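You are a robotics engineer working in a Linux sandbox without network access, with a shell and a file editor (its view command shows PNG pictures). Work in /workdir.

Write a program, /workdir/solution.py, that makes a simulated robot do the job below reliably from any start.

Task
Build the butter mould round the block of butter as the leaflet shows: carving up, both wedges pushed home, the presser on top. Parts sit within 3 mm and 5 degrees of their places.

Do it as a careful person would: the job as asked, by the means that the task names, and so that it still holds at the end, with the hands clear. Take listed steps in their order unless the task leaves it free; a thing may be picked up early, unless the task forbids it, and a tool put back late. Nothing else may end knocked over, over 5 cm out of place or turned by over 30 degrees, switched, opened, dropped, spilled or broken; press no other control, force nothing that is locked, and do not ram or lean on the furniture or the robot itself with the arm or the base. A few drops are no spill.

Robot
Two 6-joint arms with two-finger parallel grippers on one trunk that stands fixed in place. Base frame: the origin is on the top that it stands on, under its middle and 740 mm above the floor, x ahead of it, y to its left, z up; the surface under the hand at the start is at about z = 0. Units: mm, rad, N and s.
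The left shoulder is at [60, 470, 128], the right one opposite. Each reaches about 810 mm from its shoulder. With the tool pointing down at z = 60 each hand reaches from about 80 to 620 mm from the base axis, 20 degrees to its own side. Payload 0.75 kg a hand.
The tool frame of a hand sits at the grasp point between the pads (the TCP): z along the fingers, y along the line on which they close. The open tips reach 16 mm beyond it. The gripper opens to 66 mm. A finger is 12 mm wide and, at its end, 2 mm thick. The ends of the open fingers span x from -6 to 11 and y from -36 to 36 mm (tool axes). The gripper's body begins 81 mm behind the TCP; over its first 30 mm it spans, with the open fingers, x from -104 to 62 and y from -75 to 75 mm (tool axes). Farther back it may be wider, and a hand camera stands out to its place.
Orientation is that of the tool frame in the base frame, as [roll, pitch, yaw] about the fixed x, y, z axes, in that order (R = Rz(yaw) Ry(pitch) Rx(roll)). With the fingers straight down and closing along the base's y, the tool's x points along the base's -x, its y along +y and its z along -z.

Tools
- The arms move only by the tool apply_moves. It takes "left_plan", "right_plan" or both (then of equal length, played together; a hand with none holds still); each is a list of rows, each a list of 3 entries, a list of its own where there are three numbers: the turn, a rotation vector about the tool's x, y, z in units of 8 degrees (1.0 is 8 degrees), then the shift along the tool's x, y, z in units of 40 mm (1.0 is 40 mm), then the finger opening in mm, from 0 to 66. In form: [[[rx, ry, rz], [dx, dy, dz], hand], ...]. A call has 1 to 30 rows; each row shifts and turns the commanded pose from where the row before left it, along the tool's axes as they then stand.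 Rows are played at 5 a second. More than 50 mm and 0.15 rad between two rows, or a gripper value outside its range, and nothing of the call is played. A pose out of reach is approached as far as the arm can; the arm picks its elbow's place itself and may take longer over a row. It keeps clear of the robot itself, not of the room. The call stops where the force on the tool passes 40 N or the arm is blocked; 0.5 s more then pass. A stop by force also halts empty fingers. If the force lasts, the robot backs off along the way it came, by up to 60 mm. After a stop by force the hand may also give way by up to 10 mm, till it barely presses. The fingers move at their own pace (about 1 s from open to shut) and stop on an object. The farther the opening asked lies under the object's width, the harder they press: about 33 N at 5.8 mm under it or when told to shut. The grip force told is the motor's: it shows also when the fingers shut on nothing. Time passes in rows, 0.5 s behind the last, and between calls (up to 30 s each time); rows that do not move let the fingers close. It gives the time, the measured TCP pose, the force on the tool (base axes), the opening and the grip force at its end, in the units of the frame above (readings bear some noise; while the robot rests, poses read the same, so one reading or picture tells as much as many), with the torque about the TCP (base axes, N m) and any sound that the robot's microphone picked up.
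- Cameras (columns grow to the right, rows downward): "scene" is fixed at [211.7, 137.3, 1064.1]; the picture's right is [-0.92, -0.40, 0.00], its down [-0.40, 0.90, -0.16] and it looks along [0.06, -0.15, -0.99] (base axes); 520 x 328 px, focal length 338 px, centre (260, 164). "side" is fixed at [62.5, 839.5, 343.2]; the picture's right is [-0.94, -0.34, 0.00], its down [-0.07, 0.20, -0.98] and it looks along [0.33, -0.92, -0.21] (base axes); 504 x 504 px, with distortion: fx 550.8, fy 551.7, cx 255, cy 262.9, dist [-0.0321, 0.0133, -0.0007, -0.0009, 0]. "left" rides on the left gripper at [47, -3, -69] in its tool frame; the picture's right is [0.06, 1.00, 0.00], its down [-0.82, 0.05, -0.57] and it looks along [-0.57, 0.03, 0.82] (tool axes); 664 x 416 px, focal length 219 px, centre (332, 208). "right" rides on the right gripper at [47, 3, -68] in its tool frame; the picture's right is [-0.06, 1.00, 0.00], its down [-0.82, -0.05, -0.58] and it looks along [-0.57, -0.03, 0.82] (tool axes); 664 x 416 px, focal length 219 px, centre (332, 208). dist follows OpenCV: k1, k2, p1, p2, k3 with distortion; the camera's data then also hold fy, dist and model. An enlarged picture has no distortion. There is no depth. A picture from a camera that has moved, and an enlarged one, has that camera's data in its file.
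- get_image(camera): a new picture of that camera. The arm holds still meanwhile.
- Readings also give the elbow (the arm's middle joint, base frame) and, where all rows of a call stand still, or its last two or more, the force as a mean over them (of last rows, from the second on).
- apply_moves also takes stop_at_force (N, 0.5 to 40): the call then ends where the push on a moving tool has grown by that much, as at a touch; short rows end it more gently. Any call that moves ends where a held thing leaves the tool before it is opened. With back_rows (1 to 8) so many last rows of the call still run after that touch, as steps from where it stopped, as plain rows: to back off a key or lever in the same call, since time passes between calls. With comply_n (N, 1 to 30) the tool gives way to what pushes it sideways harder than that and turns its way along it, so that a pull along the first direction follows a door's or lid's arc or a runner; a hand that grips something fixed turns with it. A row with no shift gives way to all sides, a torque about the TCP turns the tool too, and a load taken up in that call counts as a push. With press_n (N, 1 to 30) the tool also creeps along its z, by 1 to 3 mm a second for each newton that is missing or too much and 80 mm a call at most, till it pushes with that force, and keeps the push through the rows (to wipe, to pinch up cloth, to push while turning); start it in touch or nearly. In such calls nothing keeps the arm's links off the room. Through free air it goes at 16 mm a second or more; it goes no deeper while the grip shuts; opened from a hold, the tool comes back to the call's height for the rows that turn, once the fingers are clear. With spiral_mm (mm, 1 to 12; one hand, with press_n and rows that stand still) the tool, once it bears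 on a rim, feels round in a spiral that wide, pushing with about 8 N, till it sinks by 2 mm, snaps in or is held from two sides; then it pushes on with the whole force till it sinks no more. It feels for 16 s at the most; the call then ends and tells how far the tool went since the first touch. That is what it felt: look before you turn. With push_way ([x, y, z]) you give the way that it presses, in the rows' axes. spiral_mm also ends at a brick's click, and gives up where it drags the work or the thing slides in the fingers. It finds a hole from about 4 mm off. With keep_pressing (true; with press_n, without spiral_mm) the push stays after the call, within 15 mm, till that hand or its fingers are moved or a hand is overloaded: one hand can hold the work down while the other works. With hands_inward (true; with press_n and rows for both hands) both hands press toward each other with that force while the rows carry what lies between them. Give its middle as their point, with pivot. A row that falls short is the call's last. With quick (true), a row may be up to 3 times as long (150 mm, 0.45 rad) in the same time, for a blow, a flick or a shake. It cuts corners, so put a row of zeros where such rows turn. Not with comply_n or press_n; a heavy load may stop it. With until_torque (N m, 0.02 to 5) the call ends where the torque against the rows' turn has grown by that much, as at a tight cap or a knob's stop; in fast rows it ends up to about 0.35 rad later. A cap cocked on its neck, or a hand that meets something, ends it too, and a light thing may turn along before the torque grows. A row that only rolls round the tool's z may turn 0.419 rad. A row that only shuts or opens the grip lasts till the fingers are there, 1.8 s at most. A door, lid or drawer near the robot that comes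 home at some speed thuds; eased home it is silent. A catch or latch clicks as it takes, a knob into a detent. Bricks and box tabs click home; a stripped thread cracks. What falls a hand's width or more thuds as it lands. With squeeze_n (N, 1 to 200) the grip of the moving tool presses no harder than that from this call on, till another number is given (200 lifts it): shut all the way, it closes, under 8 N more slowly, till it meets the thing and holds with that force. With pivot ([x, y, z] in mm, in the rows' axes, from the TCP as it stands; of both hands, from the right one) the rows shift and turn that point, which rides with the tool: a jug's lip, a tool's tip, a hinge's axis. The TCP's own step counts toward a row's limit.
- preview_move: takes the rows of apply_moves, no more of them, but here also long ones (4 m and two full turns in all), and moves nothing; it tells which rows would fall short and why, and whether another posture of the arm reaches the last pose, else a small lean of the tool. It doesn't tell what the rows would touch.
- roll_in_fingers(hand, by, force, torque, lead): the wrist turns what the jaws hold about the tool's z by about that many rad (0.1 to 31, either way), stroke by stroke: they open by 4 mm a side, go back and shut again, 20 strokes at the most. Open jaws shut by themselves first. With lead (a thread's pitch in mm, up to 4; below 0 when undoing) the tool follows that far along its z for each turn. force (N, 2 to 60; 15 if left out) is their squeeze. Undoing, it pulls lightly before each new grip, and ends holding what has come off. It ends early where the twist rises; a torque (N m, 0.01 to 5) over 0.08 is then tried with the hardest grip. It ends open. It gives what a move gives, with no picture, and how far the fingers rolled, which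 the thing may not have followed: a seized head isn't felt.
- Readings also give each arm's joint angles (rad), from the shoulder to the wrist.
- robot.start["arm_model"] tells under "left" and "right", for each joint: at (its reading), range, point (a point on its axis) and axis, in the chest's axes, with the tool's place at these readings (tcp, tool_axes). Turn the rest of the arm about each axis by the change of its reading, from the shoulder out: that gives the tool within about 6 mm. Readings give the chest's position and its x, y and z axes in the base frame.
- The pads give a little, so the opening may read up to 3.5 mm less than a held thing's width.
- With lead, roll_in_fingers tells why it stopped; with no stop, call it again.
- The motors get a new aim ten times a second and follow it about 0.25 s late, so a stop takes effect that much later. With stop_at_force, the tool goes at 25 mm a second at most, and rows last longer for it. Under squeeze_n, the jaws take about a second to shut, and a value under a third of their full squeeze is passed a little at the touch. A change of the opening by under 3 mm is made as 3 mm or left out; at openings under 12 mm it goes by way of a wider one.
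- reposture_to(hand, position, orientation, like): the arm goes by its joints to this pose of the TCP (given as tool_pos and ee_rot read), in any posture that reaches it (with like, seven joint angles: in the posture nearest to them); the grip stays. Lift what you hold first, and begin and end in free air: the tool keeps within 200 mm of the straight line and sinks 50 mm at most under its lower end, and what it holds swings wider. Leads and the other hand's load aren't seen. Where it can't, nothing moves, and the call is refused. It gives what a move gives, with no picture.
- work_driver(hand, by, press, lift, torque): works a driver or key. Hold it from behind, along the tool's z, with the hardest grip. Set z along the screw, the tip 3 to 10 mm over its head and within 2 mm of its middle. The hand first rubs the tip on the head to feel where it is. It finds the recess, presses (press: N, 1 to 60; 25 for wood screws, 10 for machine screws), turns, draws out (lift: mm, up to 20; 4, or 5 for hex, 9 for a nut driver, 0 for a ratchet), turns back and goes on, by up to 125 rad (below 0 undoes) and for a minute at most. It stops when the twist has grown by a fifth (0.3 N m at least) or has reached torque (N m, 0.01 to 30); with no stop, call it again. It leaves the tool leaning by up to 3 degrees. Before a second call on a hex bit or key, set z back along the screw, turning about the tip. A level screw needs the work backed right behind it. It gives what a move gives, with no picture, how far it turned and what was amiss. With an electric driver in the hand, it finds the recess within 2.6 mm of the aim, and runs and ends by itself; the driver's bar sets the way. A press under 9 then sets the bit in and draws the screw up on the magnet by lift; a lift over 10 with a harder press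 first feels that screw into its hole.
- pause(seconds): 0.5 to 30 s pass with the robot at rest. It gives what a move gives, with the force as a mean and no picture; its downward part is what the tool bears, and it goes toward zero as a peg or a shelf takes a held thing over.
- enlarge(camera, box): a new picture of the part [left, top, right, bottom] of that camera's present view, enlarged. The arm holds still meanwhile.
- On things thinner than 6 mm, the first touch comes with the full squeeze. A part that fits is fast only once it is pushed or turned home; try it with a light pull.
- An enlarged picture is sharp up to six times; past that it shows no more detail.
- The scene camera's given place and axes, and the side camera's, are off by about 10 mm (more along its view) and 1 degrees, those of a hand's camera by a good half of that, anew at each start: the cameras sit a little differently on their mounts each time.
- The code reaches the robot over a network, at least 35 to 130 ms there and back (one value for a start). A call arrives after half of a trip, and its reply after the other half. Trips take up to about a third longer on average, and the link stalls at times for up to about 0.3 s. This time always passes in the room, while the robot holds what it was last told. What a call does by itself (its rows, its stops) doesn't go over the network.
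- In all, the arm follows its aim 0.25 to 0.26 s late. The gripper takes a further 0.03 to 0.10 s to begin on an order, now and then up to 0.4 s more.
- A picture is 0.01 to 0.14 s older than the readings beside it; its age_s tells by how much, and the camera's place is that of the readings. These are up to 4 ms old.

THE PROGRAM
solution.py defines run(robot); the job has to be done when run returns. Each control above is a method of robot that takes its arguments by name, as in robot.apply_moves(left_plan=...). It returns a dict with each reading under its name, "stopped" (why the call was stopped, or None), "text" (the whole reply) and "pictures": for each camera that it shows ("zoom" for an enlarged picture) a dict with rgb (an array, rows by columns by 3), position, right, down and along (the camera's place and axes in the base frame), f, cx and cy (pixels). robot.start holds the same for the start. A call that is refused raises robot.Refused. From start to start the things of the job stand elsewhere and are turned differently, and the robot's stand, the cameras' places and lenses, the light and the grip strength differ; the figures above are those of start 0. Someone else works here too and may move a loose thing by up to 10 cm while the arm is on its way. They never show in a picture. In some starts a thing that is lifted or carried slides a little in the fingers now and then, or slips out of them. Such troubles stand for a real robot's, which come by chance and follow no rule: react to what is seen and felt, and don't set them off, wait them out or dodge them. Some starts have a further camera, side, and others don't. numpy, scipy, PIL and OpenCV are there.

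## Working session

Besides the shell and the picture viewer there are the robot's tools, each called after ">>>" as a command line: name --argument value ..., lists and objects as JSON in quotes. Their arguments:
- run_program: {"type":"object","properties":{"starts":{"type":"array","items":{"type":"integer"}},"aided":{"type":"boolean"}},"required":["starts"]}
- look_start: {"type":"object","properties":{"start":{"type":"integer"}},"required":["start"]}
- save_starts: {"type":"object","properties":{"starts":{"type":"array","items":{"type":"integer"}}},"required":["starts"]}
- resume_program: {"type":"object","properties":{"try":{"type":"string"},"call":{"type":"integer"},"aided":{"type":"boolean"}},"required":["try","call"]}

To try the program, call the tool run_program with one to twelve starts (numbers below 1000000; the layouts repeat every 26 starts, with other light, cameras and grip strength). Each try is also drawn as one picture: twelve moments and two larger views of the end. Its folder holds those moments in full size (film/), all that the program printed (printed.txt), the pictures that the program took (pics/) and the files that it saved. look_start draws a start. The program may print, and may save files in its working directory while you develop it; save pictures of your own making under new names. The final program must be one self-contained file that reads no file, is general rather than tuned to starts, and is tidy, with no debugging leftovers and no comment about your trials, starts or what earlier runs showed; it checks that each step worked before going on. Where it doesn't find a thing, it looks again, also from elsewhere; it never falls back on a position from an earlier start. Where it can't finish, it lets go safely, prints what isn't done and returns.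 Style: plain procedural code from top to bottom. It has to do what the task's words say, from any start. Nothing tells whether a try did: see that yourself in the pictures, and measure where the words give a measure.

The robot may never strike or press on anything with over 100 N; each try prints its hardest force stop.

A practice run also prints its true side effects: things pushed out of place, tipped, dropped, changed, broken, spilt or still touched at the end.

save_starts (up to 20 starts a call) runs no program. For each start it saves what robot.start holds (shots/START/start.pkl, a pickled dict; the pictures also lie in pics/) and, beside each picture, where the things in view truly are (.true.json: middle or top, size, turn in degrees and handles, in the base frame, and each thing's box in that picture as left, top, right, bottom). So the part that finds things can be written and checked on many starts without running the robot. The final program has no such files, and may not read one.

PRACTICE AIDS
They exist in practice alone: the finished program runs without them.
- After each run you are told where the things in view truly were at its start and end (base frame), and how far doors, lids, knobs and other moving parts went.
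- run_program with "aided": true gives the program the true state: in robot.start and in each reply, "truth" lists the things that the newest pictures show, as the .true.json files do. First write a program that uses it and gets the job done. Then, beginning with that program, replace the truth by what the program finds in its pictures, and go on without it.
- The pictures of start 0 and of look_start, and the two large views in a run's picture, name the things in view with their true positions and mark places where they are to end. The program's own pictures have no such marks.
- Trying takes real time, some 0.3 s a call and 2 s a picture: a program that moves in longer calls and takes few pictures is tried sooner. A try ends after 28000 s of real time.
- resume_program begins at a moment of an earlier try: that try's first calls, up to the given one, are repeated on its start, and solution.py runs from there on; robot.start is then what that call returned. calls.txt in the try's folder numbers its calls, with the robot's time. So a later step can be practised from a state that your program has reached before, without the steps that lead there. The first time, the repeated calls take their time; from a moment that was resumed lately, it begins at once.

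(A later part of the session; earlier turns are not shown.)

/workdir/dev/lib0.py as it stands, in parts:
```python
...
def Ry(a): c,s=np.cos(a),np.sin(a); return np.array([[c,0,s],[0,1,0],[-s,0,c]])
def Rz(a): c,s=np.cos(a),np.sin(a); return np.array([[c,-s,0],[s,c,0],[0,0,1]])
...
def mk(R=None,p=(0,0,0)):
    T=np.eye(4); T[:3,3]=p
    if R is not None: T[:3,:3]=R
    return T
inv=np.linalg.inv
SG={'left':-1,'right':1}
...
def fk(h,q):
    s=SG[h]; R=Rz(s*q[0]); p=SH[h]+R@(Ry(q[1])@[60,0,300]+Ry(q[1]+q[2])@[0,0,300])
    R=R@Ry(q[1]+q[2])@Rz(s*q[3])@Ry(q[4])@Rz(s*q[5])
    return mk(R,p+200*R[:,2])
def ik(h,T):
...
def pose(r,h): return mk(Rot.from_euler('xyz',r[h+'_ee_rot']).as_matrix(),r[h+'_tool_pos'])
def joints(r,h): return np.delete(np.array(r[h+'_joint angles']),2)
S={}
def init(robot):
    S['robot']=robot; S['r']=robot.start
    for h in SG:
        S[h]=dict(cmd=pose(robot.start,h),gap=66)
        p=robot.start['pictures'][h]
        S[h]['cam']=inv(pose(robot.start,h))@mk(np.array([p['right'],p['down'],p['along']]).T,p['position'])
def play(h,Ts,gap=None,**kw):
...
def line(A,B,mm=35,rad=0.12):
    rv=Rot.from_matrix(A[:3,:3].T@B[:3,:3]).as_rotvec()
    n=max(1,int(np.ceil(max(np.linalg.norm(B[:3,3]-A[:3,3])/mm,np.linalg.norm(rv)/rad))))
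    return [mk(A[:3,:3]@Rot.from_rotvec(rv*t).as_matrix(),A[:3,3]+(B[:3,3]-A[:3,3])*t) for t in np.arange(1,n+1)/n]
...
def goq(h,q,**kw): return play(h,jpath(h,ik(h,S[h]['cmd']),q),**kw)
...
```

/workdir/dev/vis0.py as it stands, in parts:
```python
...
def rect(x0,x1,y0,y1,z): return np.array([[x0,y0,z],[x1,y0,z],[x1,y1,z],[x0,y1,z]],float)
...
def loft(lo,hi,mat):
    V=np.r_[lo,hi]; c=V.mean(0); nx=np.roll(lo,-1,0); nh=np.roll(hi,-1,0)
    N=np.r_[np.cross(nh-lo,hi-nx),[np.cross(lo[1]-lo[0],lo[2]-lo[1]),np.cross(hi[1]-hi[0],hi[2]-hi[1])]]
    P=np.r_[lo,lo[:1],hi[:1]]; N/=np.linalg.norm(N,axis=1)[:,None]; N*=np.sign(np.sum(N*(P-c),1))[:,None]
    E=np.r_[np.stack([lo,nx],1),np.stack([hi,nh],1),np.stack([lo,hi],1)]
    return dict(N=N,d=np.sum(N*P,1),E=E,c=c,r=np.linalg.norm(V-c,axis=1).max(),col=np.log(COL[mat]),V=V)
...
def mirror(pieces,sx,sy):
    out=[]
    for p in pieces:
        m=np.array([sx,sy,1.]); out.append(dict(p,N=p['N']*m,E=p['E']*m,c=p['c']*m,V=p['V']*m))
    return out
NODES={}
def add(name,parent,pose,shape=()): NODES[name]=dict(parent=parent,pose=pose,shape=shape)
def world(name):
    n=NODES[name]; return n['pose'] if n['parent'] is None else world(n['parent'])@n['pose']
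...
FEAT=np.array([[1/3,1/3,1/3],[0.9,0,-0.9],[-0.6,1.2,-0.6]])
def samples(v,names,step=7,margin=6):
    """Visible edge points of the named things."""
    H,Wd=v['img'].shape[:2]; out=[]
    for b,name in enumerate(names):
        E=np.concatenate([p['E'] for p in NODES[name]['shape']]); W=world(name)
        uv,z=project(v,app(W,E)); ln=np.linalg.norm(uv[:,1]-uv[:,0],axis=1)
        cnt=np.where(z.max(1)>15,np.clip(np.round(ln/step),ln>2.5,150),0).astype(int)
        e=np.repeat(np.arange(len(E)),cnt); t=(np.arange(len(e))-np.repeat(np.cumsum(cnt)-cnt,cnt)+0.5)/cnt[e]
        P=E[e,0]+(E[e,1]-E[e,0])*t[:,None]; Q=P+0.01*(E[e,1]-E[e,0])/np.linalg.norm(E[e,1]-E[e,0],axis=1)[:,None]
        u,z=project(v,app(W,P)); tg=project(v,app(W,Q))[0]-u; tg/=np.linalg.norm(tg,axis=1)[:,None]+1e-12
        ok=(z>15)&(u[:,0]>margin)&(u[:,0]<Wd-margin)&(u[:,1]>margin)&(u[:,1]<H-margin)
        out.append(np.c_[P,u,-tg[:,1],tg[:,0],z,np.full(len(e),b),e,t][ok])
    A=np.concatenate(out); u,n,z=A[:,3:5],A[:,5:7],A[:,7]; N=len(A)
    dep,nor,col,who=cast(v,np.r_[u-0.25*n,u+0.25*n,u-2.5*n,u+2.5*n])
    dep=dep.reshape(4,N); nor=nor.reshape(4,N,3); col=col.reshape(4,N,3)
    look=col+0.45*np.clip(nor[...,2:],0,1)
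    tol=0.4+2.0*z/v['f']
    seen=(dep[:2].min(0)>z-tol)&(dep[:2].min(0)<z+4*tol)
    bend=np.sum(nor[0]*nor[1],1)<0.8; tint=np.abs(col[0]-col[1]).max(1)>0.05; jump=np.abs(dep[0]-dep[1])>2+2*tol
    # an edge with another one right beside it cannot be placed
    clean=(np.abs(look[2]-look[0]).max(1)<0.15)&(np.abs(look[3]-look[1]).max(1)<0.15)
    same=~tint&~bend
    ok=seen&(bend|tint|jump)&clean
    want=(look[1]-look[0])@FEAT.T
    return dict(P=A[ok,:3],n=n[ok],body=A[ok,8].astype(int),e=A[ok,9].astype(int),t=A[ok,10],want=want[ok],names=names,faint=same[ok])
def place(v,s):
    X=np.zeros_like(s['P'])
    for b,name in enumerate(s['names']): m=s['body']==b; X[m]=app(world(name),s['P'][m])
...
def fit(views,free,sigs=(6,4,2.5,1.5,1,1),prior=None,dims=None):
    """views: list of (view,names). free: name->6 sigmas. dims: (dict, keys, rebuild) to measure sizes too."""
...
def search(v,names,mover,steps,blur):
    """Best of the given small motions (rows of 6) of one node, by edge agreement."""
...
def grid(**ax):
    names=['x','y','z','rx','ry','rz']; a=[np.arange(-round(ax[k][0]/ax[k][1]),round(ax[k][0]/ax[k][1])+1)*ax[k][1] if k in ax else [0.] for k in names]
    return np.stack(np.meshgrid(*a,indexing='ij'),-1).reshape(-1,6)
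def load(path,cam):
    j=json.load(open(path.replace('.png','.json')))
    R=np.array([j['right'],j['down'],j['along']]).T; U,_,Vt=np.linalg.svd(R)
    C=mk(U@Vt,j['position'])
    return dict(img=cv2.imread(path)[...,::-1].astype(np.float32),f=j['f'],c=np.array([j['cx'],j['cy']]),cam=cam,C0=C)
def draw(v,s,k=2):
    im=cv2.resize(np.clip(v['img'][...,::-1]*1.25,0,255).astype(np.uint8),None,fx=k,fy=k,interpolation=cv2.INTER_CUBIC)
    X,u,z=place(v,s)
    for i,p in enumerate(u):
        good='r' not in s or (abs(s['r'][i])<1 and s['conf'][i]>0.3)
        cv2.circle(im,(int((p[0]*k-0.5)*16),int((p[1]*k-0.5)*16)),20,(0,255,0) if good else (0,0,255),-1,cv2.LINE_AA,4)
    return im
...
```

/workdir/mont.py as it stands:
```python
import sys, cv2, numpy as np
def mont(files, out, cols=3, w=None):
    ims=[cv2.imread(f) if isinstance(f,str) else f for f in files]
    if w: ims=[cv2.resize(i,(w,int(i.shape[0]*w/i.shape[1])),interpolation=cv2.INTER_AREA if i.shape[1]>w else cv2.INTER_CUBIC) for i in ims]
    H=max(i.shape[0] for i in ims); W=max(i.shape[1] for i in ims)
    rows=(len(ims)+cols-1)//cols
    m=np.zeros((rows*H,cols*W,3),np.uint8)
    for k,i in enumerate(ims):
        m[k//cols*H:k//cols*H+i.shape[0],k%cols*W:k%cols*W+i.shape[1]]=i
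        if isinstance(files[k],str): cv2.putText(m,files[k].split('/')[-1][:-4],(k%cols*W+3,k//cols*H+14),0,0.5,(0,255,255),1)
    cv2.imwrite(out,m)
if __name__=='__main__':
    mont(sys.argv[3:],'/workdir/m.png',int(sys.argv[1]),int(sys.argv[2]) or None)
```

View /workdir/m.png

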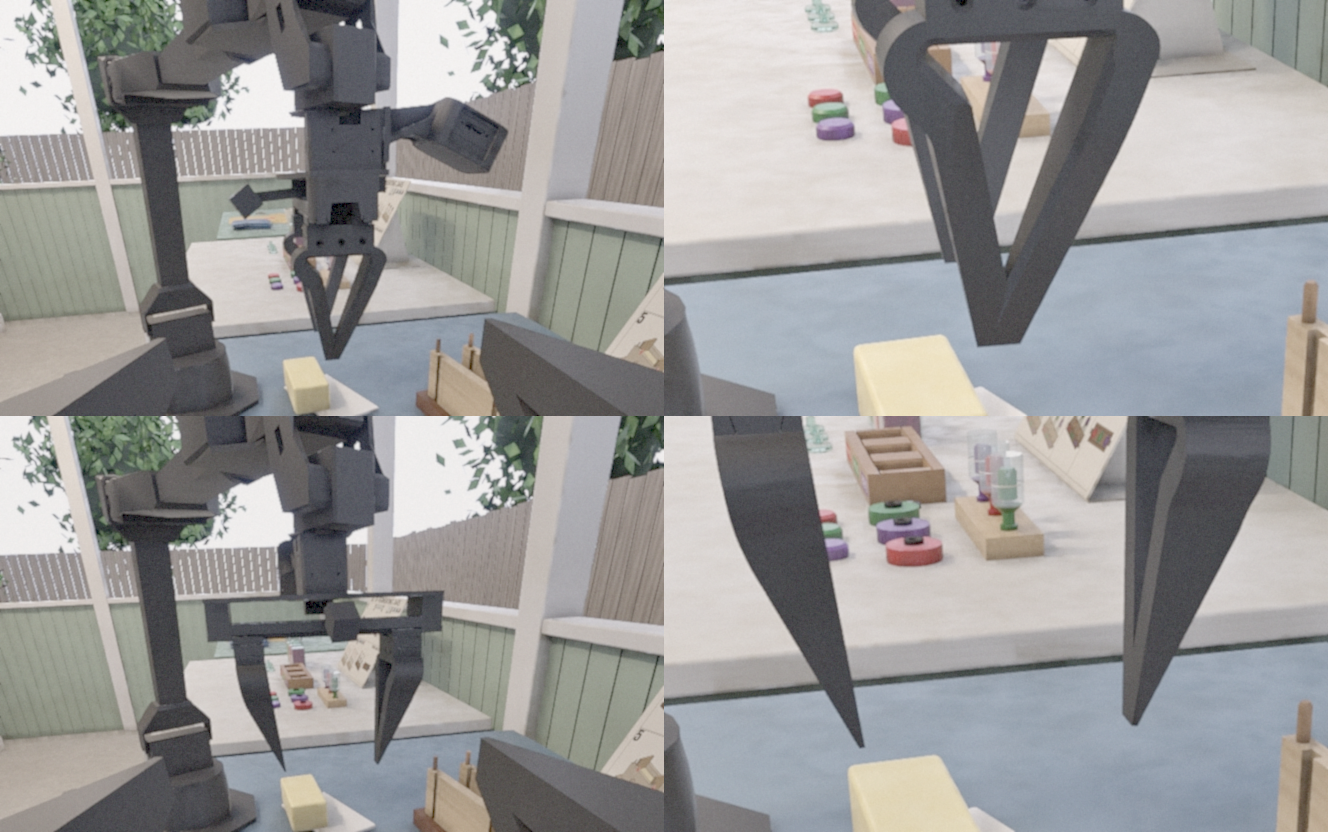

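```bash
cd /workdir; python3 - <<'E'
s=open('dev/vis0.py').read()
s=s.replace("    want=(look[1]-look[0])@FEAT.T\n","    want=(look[1]-look[0])@FEAT.T\n    black=(col[:2].max(2)<3.7); want[black[0]^black[1],1:]=0\n    ok&=~(black[0]&black[1])\n")
open('dev/vis0.py','w').write(s)
E
cat > dev/geo_finger.py <<'E'
import sys,glob,pickle; sys.path[:0]=['/workdir/dev','/workdir']
from vis0 import *
from lib0 import pose
from mont import mont
np.set_printoptions(precision=2,suppress=True,linewidth=200)
D=dict(xa=-4,xb=6,y0=0,y1=1.5,xc=-18,xd=15,y2=2,y3=15,zt=16,y4=15)
def finger():
    d=D; lo=rect(d['xc'],d['xd'],d['y2'],d['y3'],-25); lo[3,1]=d['y4']
    p=loft(lo,rect(d['xa'],d['xb'],d['y0'],d['y1'],d['zt']),'black'); p['E']=p['E'][4:]
    return [p]
def rebuild():
    f=finger(); g=mirror(f,1,-1)
    for n in NODES:
        if n.endswith('+'): NODES[n]['shape']=f
        if n.endswith('-'): NODES[n]['shape']=g
d0=pickle.load(open('/workdir/shots/0/start.pkl','rb'))
nom={}
for h in('left','right'):
    p=d0['pictures'][h]; U,_,Vt=np.linalg.svd(np.array([p['right'],p['down'],p['along']]).T); nom[h]=inv(pose(d0,h))@mk(U@Vt,p['position']); print(h,nom[h])
views=[]; free={}; k=0
def hand(tag,gap):
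    global k; k+=1
    add(tag,None,mk(None,(3000*k,0,1000))); add(tag+'+',tag,mk(None,(0,gap/2,0))); add(tag+'-',tag,mk(None,(0,-gap/2,0)))
import vis0
_cast=vis0.cast
def cast2(v,uv):
    keep=dict(NODES); 
    for n in list(NODES):
        if n[-1] in '+-' and n[:-1]!=v['hand']: NODES[n]=dict(NODES[n],shape=())
    r=_cast(v,uv); NODES.update(keep); return r
vis0.cast=cast2
def coarse(v,names):
    c=v['cam']; add('m',NODES[c]['parent'],np.eye(4)); M,sc=search(v,names,'m',grid(x=(10,1.25),y=(10,1.25),z=(12,2)),2.5*v['f']/219); NODES[c]['pose']=inv(M)@NODES[c]['pose']; return sc
prior={}
for s in range(13):
    for h in('left','right'):
        t=f'{h}{s}'; hand(t,66); rebuild(); add(t+'c',t,nom[h].copy()); prior[t+'c']=nom[h]
        v=load(f'/workdir/shots/{s}/pics/000_{h}.png',t+'c'); v['hand']=t; coarse(v,[t+'+',t+'-']); views.append((v,[t+'+',t+'-'])); free[t+'c']=[4,4,4,.008,.008,.008]
add('T',None,mk(None,(0,0,1000))); add('Tc','T',NODES['left3c']['pose'].copy()); free['Tc']=[4,4,4,.008,.008,.008]; prior['Tc']=nom['left']
for f,g in [('077_left',65.9),('078_zoom',65.9),('080_left',40),('081_zoom',40),('083_left',20),('084_zoom',20)]:
    t=f'g{g}'; add(t+'+','T',mk(None,(0,g/2,0))); add(t+'-','T',mk(None,(0,-g/2,0)))
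    v=load(f'/workdir/runs/004_start3/pics/{f}.png','Tc'); v['hand']=t; views.append((v,[t+'+',t+'-']))
rebuild()
keys=[k for k in D if k not in('zt','y4')]
for rep in range(4):
    data,sd=fit(views,free,sigs=(8,5,3,2) if rep<2 else (3,2,1.5,1),dims=(D,keys,rebuild),prior=prior)
    print(' '.join(f'{k}={D[k]:.2f}({s:.2f})' for k,s in zip(keys,sd[-len(keys):])))
E=[]
for k in free:
    e=np.r_[NODES[k]['pose'][:3,3]-prior[k][:3,3],Rot.from_matrix(NODES[k]['pose'][:3,:3]@prior[k][:3,:3].T).as_rotvec()*57.3]; E.append(e)
E=np.array(E); print(E[[6,-1]]); print(E.mean(0),E.std(0),abs(E).max(0)); print(sd[:6]*[1,1,1,57,57,57],sd[-len(keys)-6:-len(keys)]*[1,1,1,57,57,57])
print([round(float(np.mean((abs(s['r'])<1)&(s['conf']>0.3))),2) for v,s,_,_ in data])
mont([draw(v,s,1) for v,s,_,_ in [data[i] for i in (1,7,12,-5,-3,-1)]],'/workdir/m.png',3)
E
time python3 dev/geo_finger.py
```

```text
left [[  0.06  -0.82  -0.57  47.25]
 [  1.     0.05   0.03  -2.85]
 [  0.    -0.57   0.82 -68.81]
 [  0.     0.     0.     1.  ]]
right [[ -0.06  -0.82  -0.57  46.36]
 [  1.    -0.05  -0.03   1.68]
 [ -0.    -0.57   0.82 -68.66]
 [  0.     0.     0.     1.  ]]
xa=-3.00(0.44) xb=6.97(0.44) y0=-0.12(0.05) y1=1.62(0.41) xc=-17.70(0.47) xd=15.93(0.46) y2=3.96(0.10) y3=17.02(0.73)
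xa=-2.31(0.44) xb=7.64(0.44) y0=-0.14(0.05) y1=1.53(0.64) xc=-17.16(0.47) xd=16.19(0.45) y2=4.01(0.09) y3=18.46(0.67)
xa=-1.86(0.43) xb=8.08(0.43) y0=-0.15(0.04) y1=1.48(0.70) xc=-16.80(0.45) xd=16.37(0.44) y2=4.04(0.08) y3=19.33(0.56)
xa=-1.58(0.43) xb=8.36(0.43) y0=-0.15(0.04) y1=1.44(0.74) xc=-16.55(0.45) xd=16.55(0.44) y2=4.06(0.08) y3=19.61(0.56)
[[-0.17  3.87  0.1  -0.3  -0.03  0.28]
 [-0.3   4.14  0.03 -0.23  0.09  0.42]]
[-0.58  1.59  0.02 -0.03 -0.01  0.  ] [5.09 3.18 4.92 0.2  0.08 0.27] [ 9.27  8.83 11.85  0.4   0.23  0.71]
[0.75 0.59 0.49 0.37 0.4  0.15] [0.15 0.43 0.28 0.17 0.09 0.05]
[0.98, 1.0, 0.82, 0.98, 0.96, 0.98, 1.0, 0.95, 1.0, 0.98, 0.98, 0.96, 0.96, 1.0, 0.96, 0.98, 0.93, 0.98, 0.96, 0.98, 1.0, 1.0, 1.0, 1.0, 0.86, 0.91, 0.92, 0.98, 1.0, 0.99, 1.0, 0.99]
real	0m11.120s
user	0m16.880s
sys	0m0.676s
```

View /workdir/m.png

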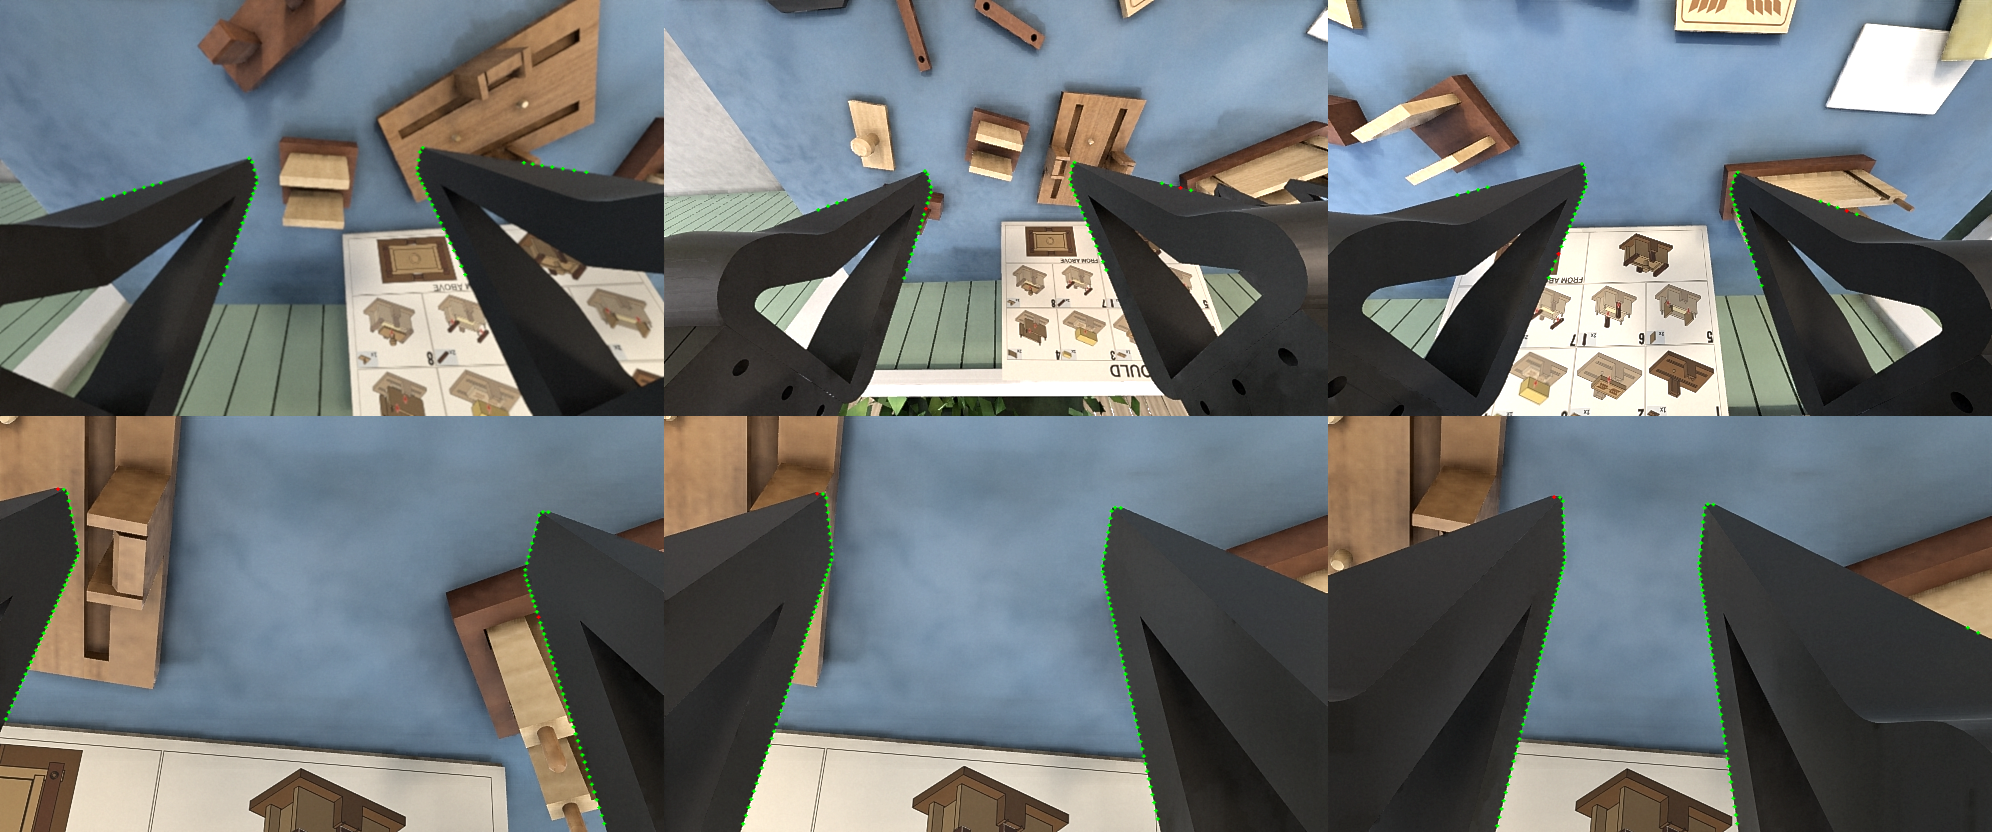

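```bash
cd /workdir
python3 - <<'E'
s=open('dev/vis0.py').read()
s=s.replace("    seen=(dep[:2].min(0)>z-tol)&(dep[:2].min(0)<z+4*tol)\n","""    C=world(v['cam']); ray=lambda w: np.c_[(w-v['c'])/v['f'],np.ones(N)]@C[:3,:3].T
    own=np.array([np.abs(np.sum(nor[k]*(ray(u+(k-0.5)/2*n)*dep[k][:,None]-ray(u)*z[:,None]),1))<0.05 for k in (0,1)])
    seen=own.any(0)&(own|(dep[:2]>z)).all(0)&(dep[:2].max(0)>z-tol)
""").replace("jump=np.abs(dep[0]-dep[1])>2+2*tol","jump=~own.all(0)&(np.abs(dep[0]-dep[1])>2)")
open('dev/vis0.py','w').write(s)
E
cat dev/lib0.py > solution.py; cat >> solution.py <<'E'
def run(robot):
    init(robot)
    t=[t for t in robot.start['truth'] if t['name']=='butter mould bed'][0]
    h='left'
    goq('right',np.array([0.0,-0.3,1.3,0,1.9,0]))
    P=np.array([t['centre'][0],t['centre'][1],20.])
    T=mk(Rz(np.radians(t['yaw']+90))@Ry(np.pi),P+[0,20,130]); q=ik(h,T); print(q)
    goq(h,q)
    r=robot.reposture_to(hand=h,position=list(T[:3,3]),orientation=list(Rot.from_matrix(T[:3,:3]).as_euler('xyz')))
    print(r['text']); S['r']=r; S[h]['cmd']=T
    log=[]
    def step(q,n=1,pic=True):
        r=play(h,[fk(h,q)]*n)
        p=robot.enlarge(camera=h,box=[152,10,512,235])['pictures']['zoom'] if pic else None
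        log.append((q.copy(),{k:v for k,v in r.items() if k.startswith('left') or k=='t'},p))
    for k in range(4): step(q)
    for j in range(6):
        for d in [0.03]+[-0.004]*8+[0.004]*7+[-0.026]:
            q[j]+=d; step(q)
    pickle.dump(log,open('id_log.pkl','wb'))
E
```

```text
(no output)
```

>>> run_program --starts '[10]' --aided true

```text
start 10: the program ran to its end; ended at 98 s after 215 calls; force stops 0; side effects: none; picture: runs/007_start10/film.png
truly, at the start (base frame, mm): butter mould bed middle [269.0, 44.0, 32.0], turned -7.0 degrees; carved wheat plate middle [263.0, 202.0, 8.0], turned -21.0 degrees; block of cold butter middle [237.0, 425.0, 28.0], turned -87.0 degrees; grooved side board middle [427.0, 263.0, 61.0], turned -83.0 degrees; grooved side board middle [478.0, 269.0, 61.0], turned -83.0 degrees; end board middle [441.0, -111.0, 48.0], turned -23.0 degrees; end board middle [489.0, -131.0, 48.0], turned -23.0 degrees; wedge middle [341.0, -217.0, 57.0], turned -93.0 degrees; tie bar middle [103.0, -186.0, 8.0], turned -67.0 degrees; wedge middle [338.0, -279.0, 57.0], turned -93.0 degrees; tie bar middle [191.0, -335.0, 8.0], turned -92.0 degrees; presser middle [231.0, -86.0, 30.0], turned 9.0 degrees; long drying block middle [452.0, 266.0, 12.0], turned -83.0 degrees; wedge block middle [339.0, -248.0, 18.0], turned -93.0 degrees; short drying block middle [465.0, -121.0, 12.0], turned -113.0 degrees; butter slab middle [271.0, 417.0, 3.0], turned -68.0 degrees
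truly, at the end (base frame, mm): butter mould bed middle [269.0, 44.0, 32.0], turned -7.0 degrees; carved wheat plate middle [263.0, 202.0, 8.0], turned -21.0 degrees; block of cold butter middle [237.0, 425.0, 28.0], turned -87.0 degrees; grooved side board middle [427.0, 263.0, 61.0], turned -83.0 degrees; grooved side board middle [478.0, 269.0, 61.0], turned -83.0 degrees; end board middle [441.0, -111.0, 48.0], turned -23.0 degrees; end board middle [489.0, -131.0, 48.0], turned -23.0 degrees; wedge middle [341.0, -217.0, 57.0], turned -93.0 degrees; tie bar middle [103.0, -186.0, 8.0], turned -67.0 degrees; wedge middle [338.0, -279.0, 57.0], turned -93.0 degrees; tie bar middle [191.0, -335.0, 8.0], turned -92.0 degrees; presser middle [231.0, -86.0, 30.0], turned 9.0 degrees; short drying block middle [465.0, -121.0, 12.0], turned -113.0 degrees; long drying block middle [452.0, 266.0, 12.0], turned -83.0 degrees; wedge block middle [339.0, -248.0, 18.0], turned -93.0 degrees; leaflet middle [644.0, 39.0, 133.0], turned -88.0 degrees
[ 1.1   0.35  1.35 -0.    1.44  2.54]
t: 7.0
left_tool_pos: [269.5, 65.4, 146.8]
left_ee_rot: [3.135, 0.007, -1.695]
left_wrist_force: [0.0, -0.6, 1.1]
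left_ft_torque: [0.07, -0.01, -0.01]
left_finger_gap: 66.0
left_grip_force: 0.0
left_joint angles: [1.093, 0.356, 0.0, 1.354, 0.002, 1.44, 2.538]
left_elbow: [134.0, 328.1, 388.2]
right_tool_pos: [332.0, -473.4, 397.0]
right_ee_rot: [3.119, 0.236, 3.133]
right_wrist_force: [2.4, 0.6, 1.5]
right_ft_torque: [0.0, -0.01, -0.07]
right_finger_gap: 66.0
right_grip_force: 0.1
right_joint angles: [-0.033, -0.291, 0.0, 1.306, 0.031, 1.894, -0.016]
right_elbow: [31.0, -469.0, 432.1]
chest position: [-0.0, -0.0, 128.1]
chest axes: [[1.0, 0.0, 0.0], [0.0, 1.0, 0.0], [0.0, 0.0, 1.0]]
```

```bash
cd /workdir; ls runs/007_start10
```

```text
calls.txt
film
film.png
id_log.pkl
pics
printed.txt
solution.py
```

```bash
cd /workdir; cat > dev/id1.py <<'E'
import sys,glob,pickle; sys.path[:0]=['/workdir/dev','/workdir']
from shapes0 import *
from lib0 import *
N,views,things,D2=pickle.load(open('/workdir/dev/geo2.pkl','rb')); D.update(D2)
for t in things: NODES[t]=N[t]
rebuild()
log=pickle.load(open('/workdir/runs/007_start10/id_log.pkl','rb'))
out=[]; corr=np.eye(4); h='left'
for k,(q,r,p) in enumerate(log):
    U,_,Vt=np.linalg.svd(np.array([p['right'],p['down'],p['along']]).T); C0=mk(U@Vt,p['position'])
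    if k==0: mount=inv(pose(r,h))@C0
    v=dict(img=p['rgb'].astype(np.float32),f=p['f'],c=np.array([p['cx'],p['cy']]),cam='c'); add('c',None,C0@corr)
    if k==0:
        ctr=np.array([269,44,20.]); add('m',None,mk(None,ctr)); M,sc=search(v,['bed'],'m',grid(x=(32,4),y=(32,4),z=(10,10),rz=(0.12,0.04)),5); NODES['c']['pose']=inv(mk(None,ctr)@M@mk(None,-ctr))@NODES['c']['pose']
    data,sd=fit([(v,['bed'])],{'c':[10,10,10,.1,.1,.1]},sigs=(8,6,4,2.5,1.5,1) if k==0 else (4,2,1,1))
    corr=inv(C0)@NODES['c']['pose']; T=NODES['c']['pose']@inv(mount)
    out.append((q,joints(r,h),ik(h,pose(r,h)),ik(h,T),np.r_[r['left_wrist_force'],r['left_ft_torque']],T,pose(r,h)))
pickle.dump(out,open('/workdir/dev/id1.pkl','wb')); print(sd*[1,1,1,57,57,57])
E
time python3 dev/id1.py; cat > dev/plot.py <<'E'
import cv2,numpy as np
def plot(series,w=640,h=260,title=''):
    im=np.full((h,w,3),255,np.uint8); al=np.concatenate([np.asarray(s,float) for s in series]); lo,hi=al.min(),al.max(); pad=(hi-lo)*0.05+1e-9; lo-=pad; hi+=pad
    cols=[(0,0,0),(255,0,0),(0,0,255),(0,160,0),(200,0,200),(0,150,200)]
    st=10**np.floor(np.log10((hi-lo)/2)); st*=1 if (hi-lo)/st<10 else 2
    for y in np.arange(np.ceil(lo/st)*st,hi,st):
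        yy=int(h-(y-lo)/(hi-lo)*h); cv2.line(im,(0,yy),(w,yy),(225,225,225)); cv2.putText(im,f'{y:.3g}',(0,yy),0,0.35,(90,90,90))
    for s,c in zip(series,cols):
        p=np.c_[30+np.arange(len(s))*(w-40)/max(1,len(s)-1),h-(np.asarray(s,float)-lo)/(hi-lo)*h].astype(np.int32)
        cv2.polylines(im,[p],False,c,1,cv2.LINE_AA)
        for x in p: cv2.circle(im,tuple(map(int,x)),1,c,-1)
    cv2.putText(im,title,(40,14),0,0.5,(0,0,0)); return im
E
cat > dev/id2.py <<'E'
import sys,pickle; sys.path[:0]=['/workdir/dev','/workdir']
from lib0 import *
from plot import plot; from mont import mont
out=pickle.load(open('/workdir/dev/id1.pkl','rb'))
q,m,m2,t,F=[np.array([o[k] for o in out]) for k in range(5)]
def J(q): 
    T=fk('left',q); c=[]
    for j in range(6):
        d=np.zeros(6); d[j]=1e-5; U=fk('left',q+d); c.append(np.r_[(U[:3,3]-T[:3,3])/1000,Rot.from_matrix(U[:3,:3]@T[:3,:3].T).as_rotvec()]/1e-5)
    return np.array(c).T
tau=np.array([J(a).T@f for a,f in zip(m,F)])
ims=[]
for j in range(6):
    b=(t-m)[:,j].mean(); kp=np.polyfit((q-m)[:,j],tau[:,j],1); print(j,'bias',b*1000,'kp',kp,'res',np.std(tau[:,j]/kp[0]-(q-m)[:,j])*1000,'true-read sd',np.std((t-m)[:,j])*1000)
    ims.append(plot([(q[:,j]-q[0,j])*1000,(m[:,j]-q[0,j])*1000,(t[:,j]-b-q[0,j])*1000,(t-m)[:,j]*1000-b*1000-15],900,300,f'joint {j}: cmd black, read blue, true red, true-read green'))
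mont(ims,'/workdir/m.png',2)
E
python3 dev/id2.py
```

```text
[0.18 0.3  0.15 0.09 0.05 0.03]
0 bias 0.4585692207392632 kp [-7.1 -0. ] res 32.518866880865275 true-read sd 0.6335642734633172
1 bias -18.3608865931202 kp [-37.1   -0.67] res 10.025273131585857 true-read sd 0.5717600331105416
2 bias 37.18428802502085 kp [-117.82   -1.24] res 5.317645191442408 true-read sd 0.615619216421008
3 bias 32.240392508659895 kp [-5.16  0.  ] res 20.028286044337467 true-read sd 0.7025453333085903
4 bias -52.08886960778162 kp [-80.68   0.02] res 4.192466089995131 true-read sd 0.6767814814856813
5 bias -18.123712021482856 kp [-5.05  0.01] res 6.074726110246226 true-read sd 0.4860752657432116
real	0m14.249s
user	0m13.540s
sys	0m0.788s
```

View /workdir/m.png

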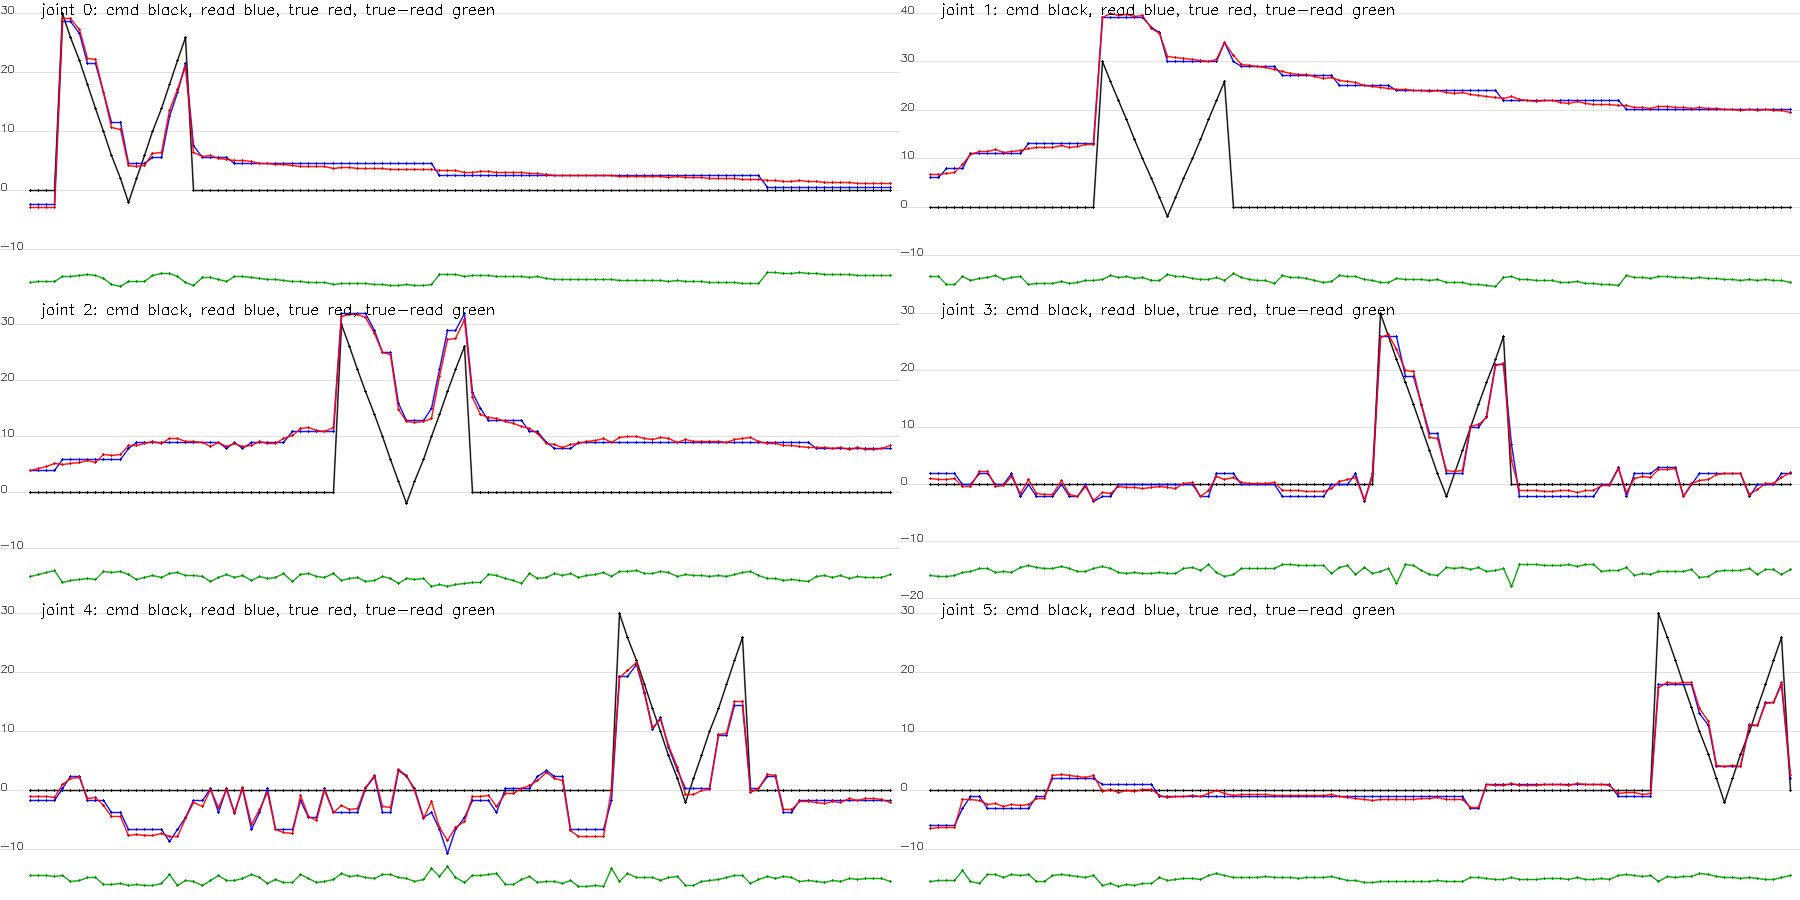

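```bash
cd /workdir
cat > dev/bias.py <<'E'
import sys,glob,pickle; sys.path[:0]=['/workdir/dev','/workdir']
from vis0 import *
from lib0 import *
N,views,things,D2=pickle.load(open('/workdir/dev/geo2.pkl','rb'))
exec(open('/workdir/dev/geo_finger.py').read().split('views=[]')[0].split('np.set_printoptions')[1].split('\n',1)[1])
D.update(xa=-1.5,xb=8.4,y0=-0.15,y1=1.45,xc=-16.55,xd=16.55,y2=4.06,y3=19.6)
st=pickle.load(open('/workdir/shots/10/start.pkl','rb'))
mount={};nomm={}
for h in SG:
    NODES.clear(); add('T',None,mk(None,(0,0,1000))); add('T+','T',mk(None,(0,33,0))); add('T-','T',mk(None,(0,-33,0))); rebuild()
    v=load(f'/workdir/shots/10/pics/000_{h}.png','c'); nomm[h]=inv(pose(st,h))@v['C0']; add('c','T',nomm[h].copy())
    add('m','T',np.eye(4)); M,sc=search(v,['T+','T-'],'m',grid(x=(10,1.25),y=(10,1.25),z=(12,2)),2.5); NODES['c']['pose']=inv(M)@NODES['c']['pose']
    fit([(v,['T+','T-'])],{'c':[4,4,4,.008,.008,.008]},prior={'c':nomm[h]}); mount[h]=NODES['c']['pose']; print(h,nomm[h][:3,3],mount[h][:3,3])
rows={h:[] for h in SG}
for k,(v,names) in views.items():
    if v['f']>700 or len(names)<3: continue
    n=int(k[4:]); h='left' if (k[:3]=='005' and n>45) or (k[:3]=='006' and n<50) else 'right'
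    q=ik(h,v['C0']@inv(nomm[h])); qt=ik(h,N[k]['pose']@inv(mount[h]))
    if q is None or qt is None: continue
    Tr=v['C0']@inv(nomm[h]); Tt=N[k]['pose']@inv(mount[h])
    rows[h].append((q,qt-q)); print(h[0],k,q,np.round((qt-q)*1000), Tt[:3,3]-Tr[:3,3])
E
python3 dev/bias.py
```

```text
left [[  0.06  -0.82  -0.57  47.25]
 [  1.     0.05   0.03  -2.85]
 [  0.    -0.57   0.82 -68.81]
 [  0.     0.     0.     1.  ]]
right [[ -0.06  -0.82  -0.57  46.36]
 [  1.    -0.05  -0.03   1.68]
 [ -0.    -0.57   0.82 -68.66]
 [  0.     0.     0.     1.  ]]
left [ 46.96  -2.37 -68.6 ] [ 46.75  -2.18 -65.  ]
right [ 46.56   1.65 -68.38] [ 52.17   5.36 -70.45]
r 005_006 [ 1.21  0.06  1.77 -0.04  0.84  0.02] [ 23. -10.  12. -20. -46.  68.] [-5.58  7.23  4.35]
r 005_009 [ 0.85  0.52  1.1   0.45  1.48 -1.55] [ 15. -22.  37.  -3. -65.  42.] [-2.59  6.93  0.01]
r 005_013 [0.72 0.82 0.4  0.05 1.9  2.24] [  15.  -93.  178.   -6. -124.   47.] [-5.26  5.3  -0.48]
r 005_015 [0.72 0.74 0.59 0.04 1.87 0.7 ] [ 15. -57. 105. -10. -91.  49.] [-3.5   5.29 -0.46]
r 005_018 [ 1.02  0.82  0.56 -0.45  1.86  1.65] [ 16. -37.  67.   1. -58.  64.] [-5.    6.45  0.42]
r 005_020 [ 0.87  0.11  1.71 -0.27  0.94  0.57] [ 22. -16.  20. -20. -39.  63.] [-4.63  7.34  3.73]
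r 005_023 [ 0.42  0.27  1.48  0.45  1.21 -1.29] [ 16. -30.  44.  -8. -67.  42.] [-1.57  3.38  0.85]
r 005_025 [ 0.64  0.02  1.68 -0.01  1.41 -2.55] [ 23. -25.  30.  -5. -51.  58.] [-3.27  7.08  0.49]
r 005_029 [0.67 0.02 1.68 0.05 1.42 2.18] [ 19. -22.  28.  -4. -45.  52.] [-3.2   5.42  0.11]
r 005_031 [ 0.69  0.63  0.9  -0.03  2.07  2.99] [ 15. -33.  56.   5. -63.  55.] [-4.28  6.03 -2.91]
r 005_034 [ 1.04  0.31  1.44 -0.35  1.69  2.2 ] [ 20. -13.  17.   3. -37.  55.] [-5.01  7.65 -1.15]
r 005_036 [ 1.12 -0.31  2.16 -0.46  1.13  1.27] [ 34.  -9.   8. -12. -24.  68.] [-6.03  8.55  1.55]
r 005_039 [ 1.14  0.21  1.55 -0.05  1.36 -2.04] [ 20. -10.  14.  -0. -49.  54.] [-5.19  9.09  0.55]
r 005_043 [1.14 0.23 1.52 0.02 1.35 2.66] [ 19. -10.  12.   0. -42.  52.] [-5.57  7.96  0.98]
l 005_047 [ 0.42  0.28  1.16 -0.04  1.71 -1.6 ] [-10. -20.  30.  44. -37. -39.] [-1.57 -3.97 -0.2 ]
l 005_050 [0.48 0.23 1.24 0.01 1.72 0.  ] [-11. -25.  36.  43. -45. -42.] [-1.49 -3.58 -0.29]
l 005_052 [-0.    0.14  1.57  0.47  1.47 -1.7 ] [-17. -15.  20.  43. -27. -50.] [ 2.12 -0.43  3.49]
l 005_055 [ 0.53 -0.38  2.11 -0.05  0.96  0.07] [-10. -23.  23.  44. -35. -43.] [-2.47 -3.18  1.8 ]
l 005_057 [ 0.95  0.21  1.45 -0.45  1.55  1.67] [ -1. -21.  32.  36. -40. -26.] [-5.51 -3.3  -4.03]
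l 005_063 [ 0.21 -0.59  2.3  -0.03  1.43 -1.44] [-37.   2. -12.  54.   1. -73.] [ 1.98 -4.34  3.24]
l 005_066 [ 1.09  0.43  1.09 -0.04  1.61 -2.11] [ -5. -14.  20.  43. -33. -34.] [-4.42 -4.62  0.58]
l 005_068 [ 1.1   0.38  1.18 -0.03  1.63 -0.54] [ -8. -18.  25.  48. -41. -38.] [-4.08 -4.47  0.29]
l 005_071 [ 0.76  0.59  0.98  0.42  1.76 -2.01] [ -9. -20.  36.  44. -42. -46.] [-1.35 -4.18  2.56]
l 005_073 [ 0.85 -0.07  1.95  0.37  0.95 -0.96] [-10. -15.  19.  52. -35. -49.] [-0.07 -3.15  4.03]
l 006_009 [ 1.    0.16  1.68  0.17  1.09 -0.76] [ -8. -14.  19.  49. -37. -44.] [-2.19 -4.35  2.9 ]
l 006_017 [ 1.13  0.35  1.36 -0.1   1.42 -1.65] [ -5. -11.  15.  45. -32. -35.] [-4.9  -4.92 -0.01]
l 006_025 [ 1.28  0.04  1.86 -0.29  0.98  0.8 ] [ -2. -15.  18.  39. -38. -30.] [-5.78 -3.04  0.28]
l 006_045 [-0.02 -0.25  2.08  0.55  1.03 -1.24] [-21. -17.  21.  51. -26. -58.] [1.87 1.42 4.01]
r 006_054 [ 0.18 -0.25  2.12  0.55  1.19 -1.58] [ 18. -28.  28. -10. -52.  49.] [-0.53  1.48 -0.79]
r 006_061 [ 1.12 -0.31  2.17 -0.52  1.11  1.3 ] [ 32.  -9.   9. -10. -25.  66.] [-6.11  8.59  1.07]
r 006_068 [ 0.72 -0.1   1.8  -0.08  1.32 -2.47] [  5.  -9.  18.  17. -39.  35.] [-1.1   5.83 -1.92]
```

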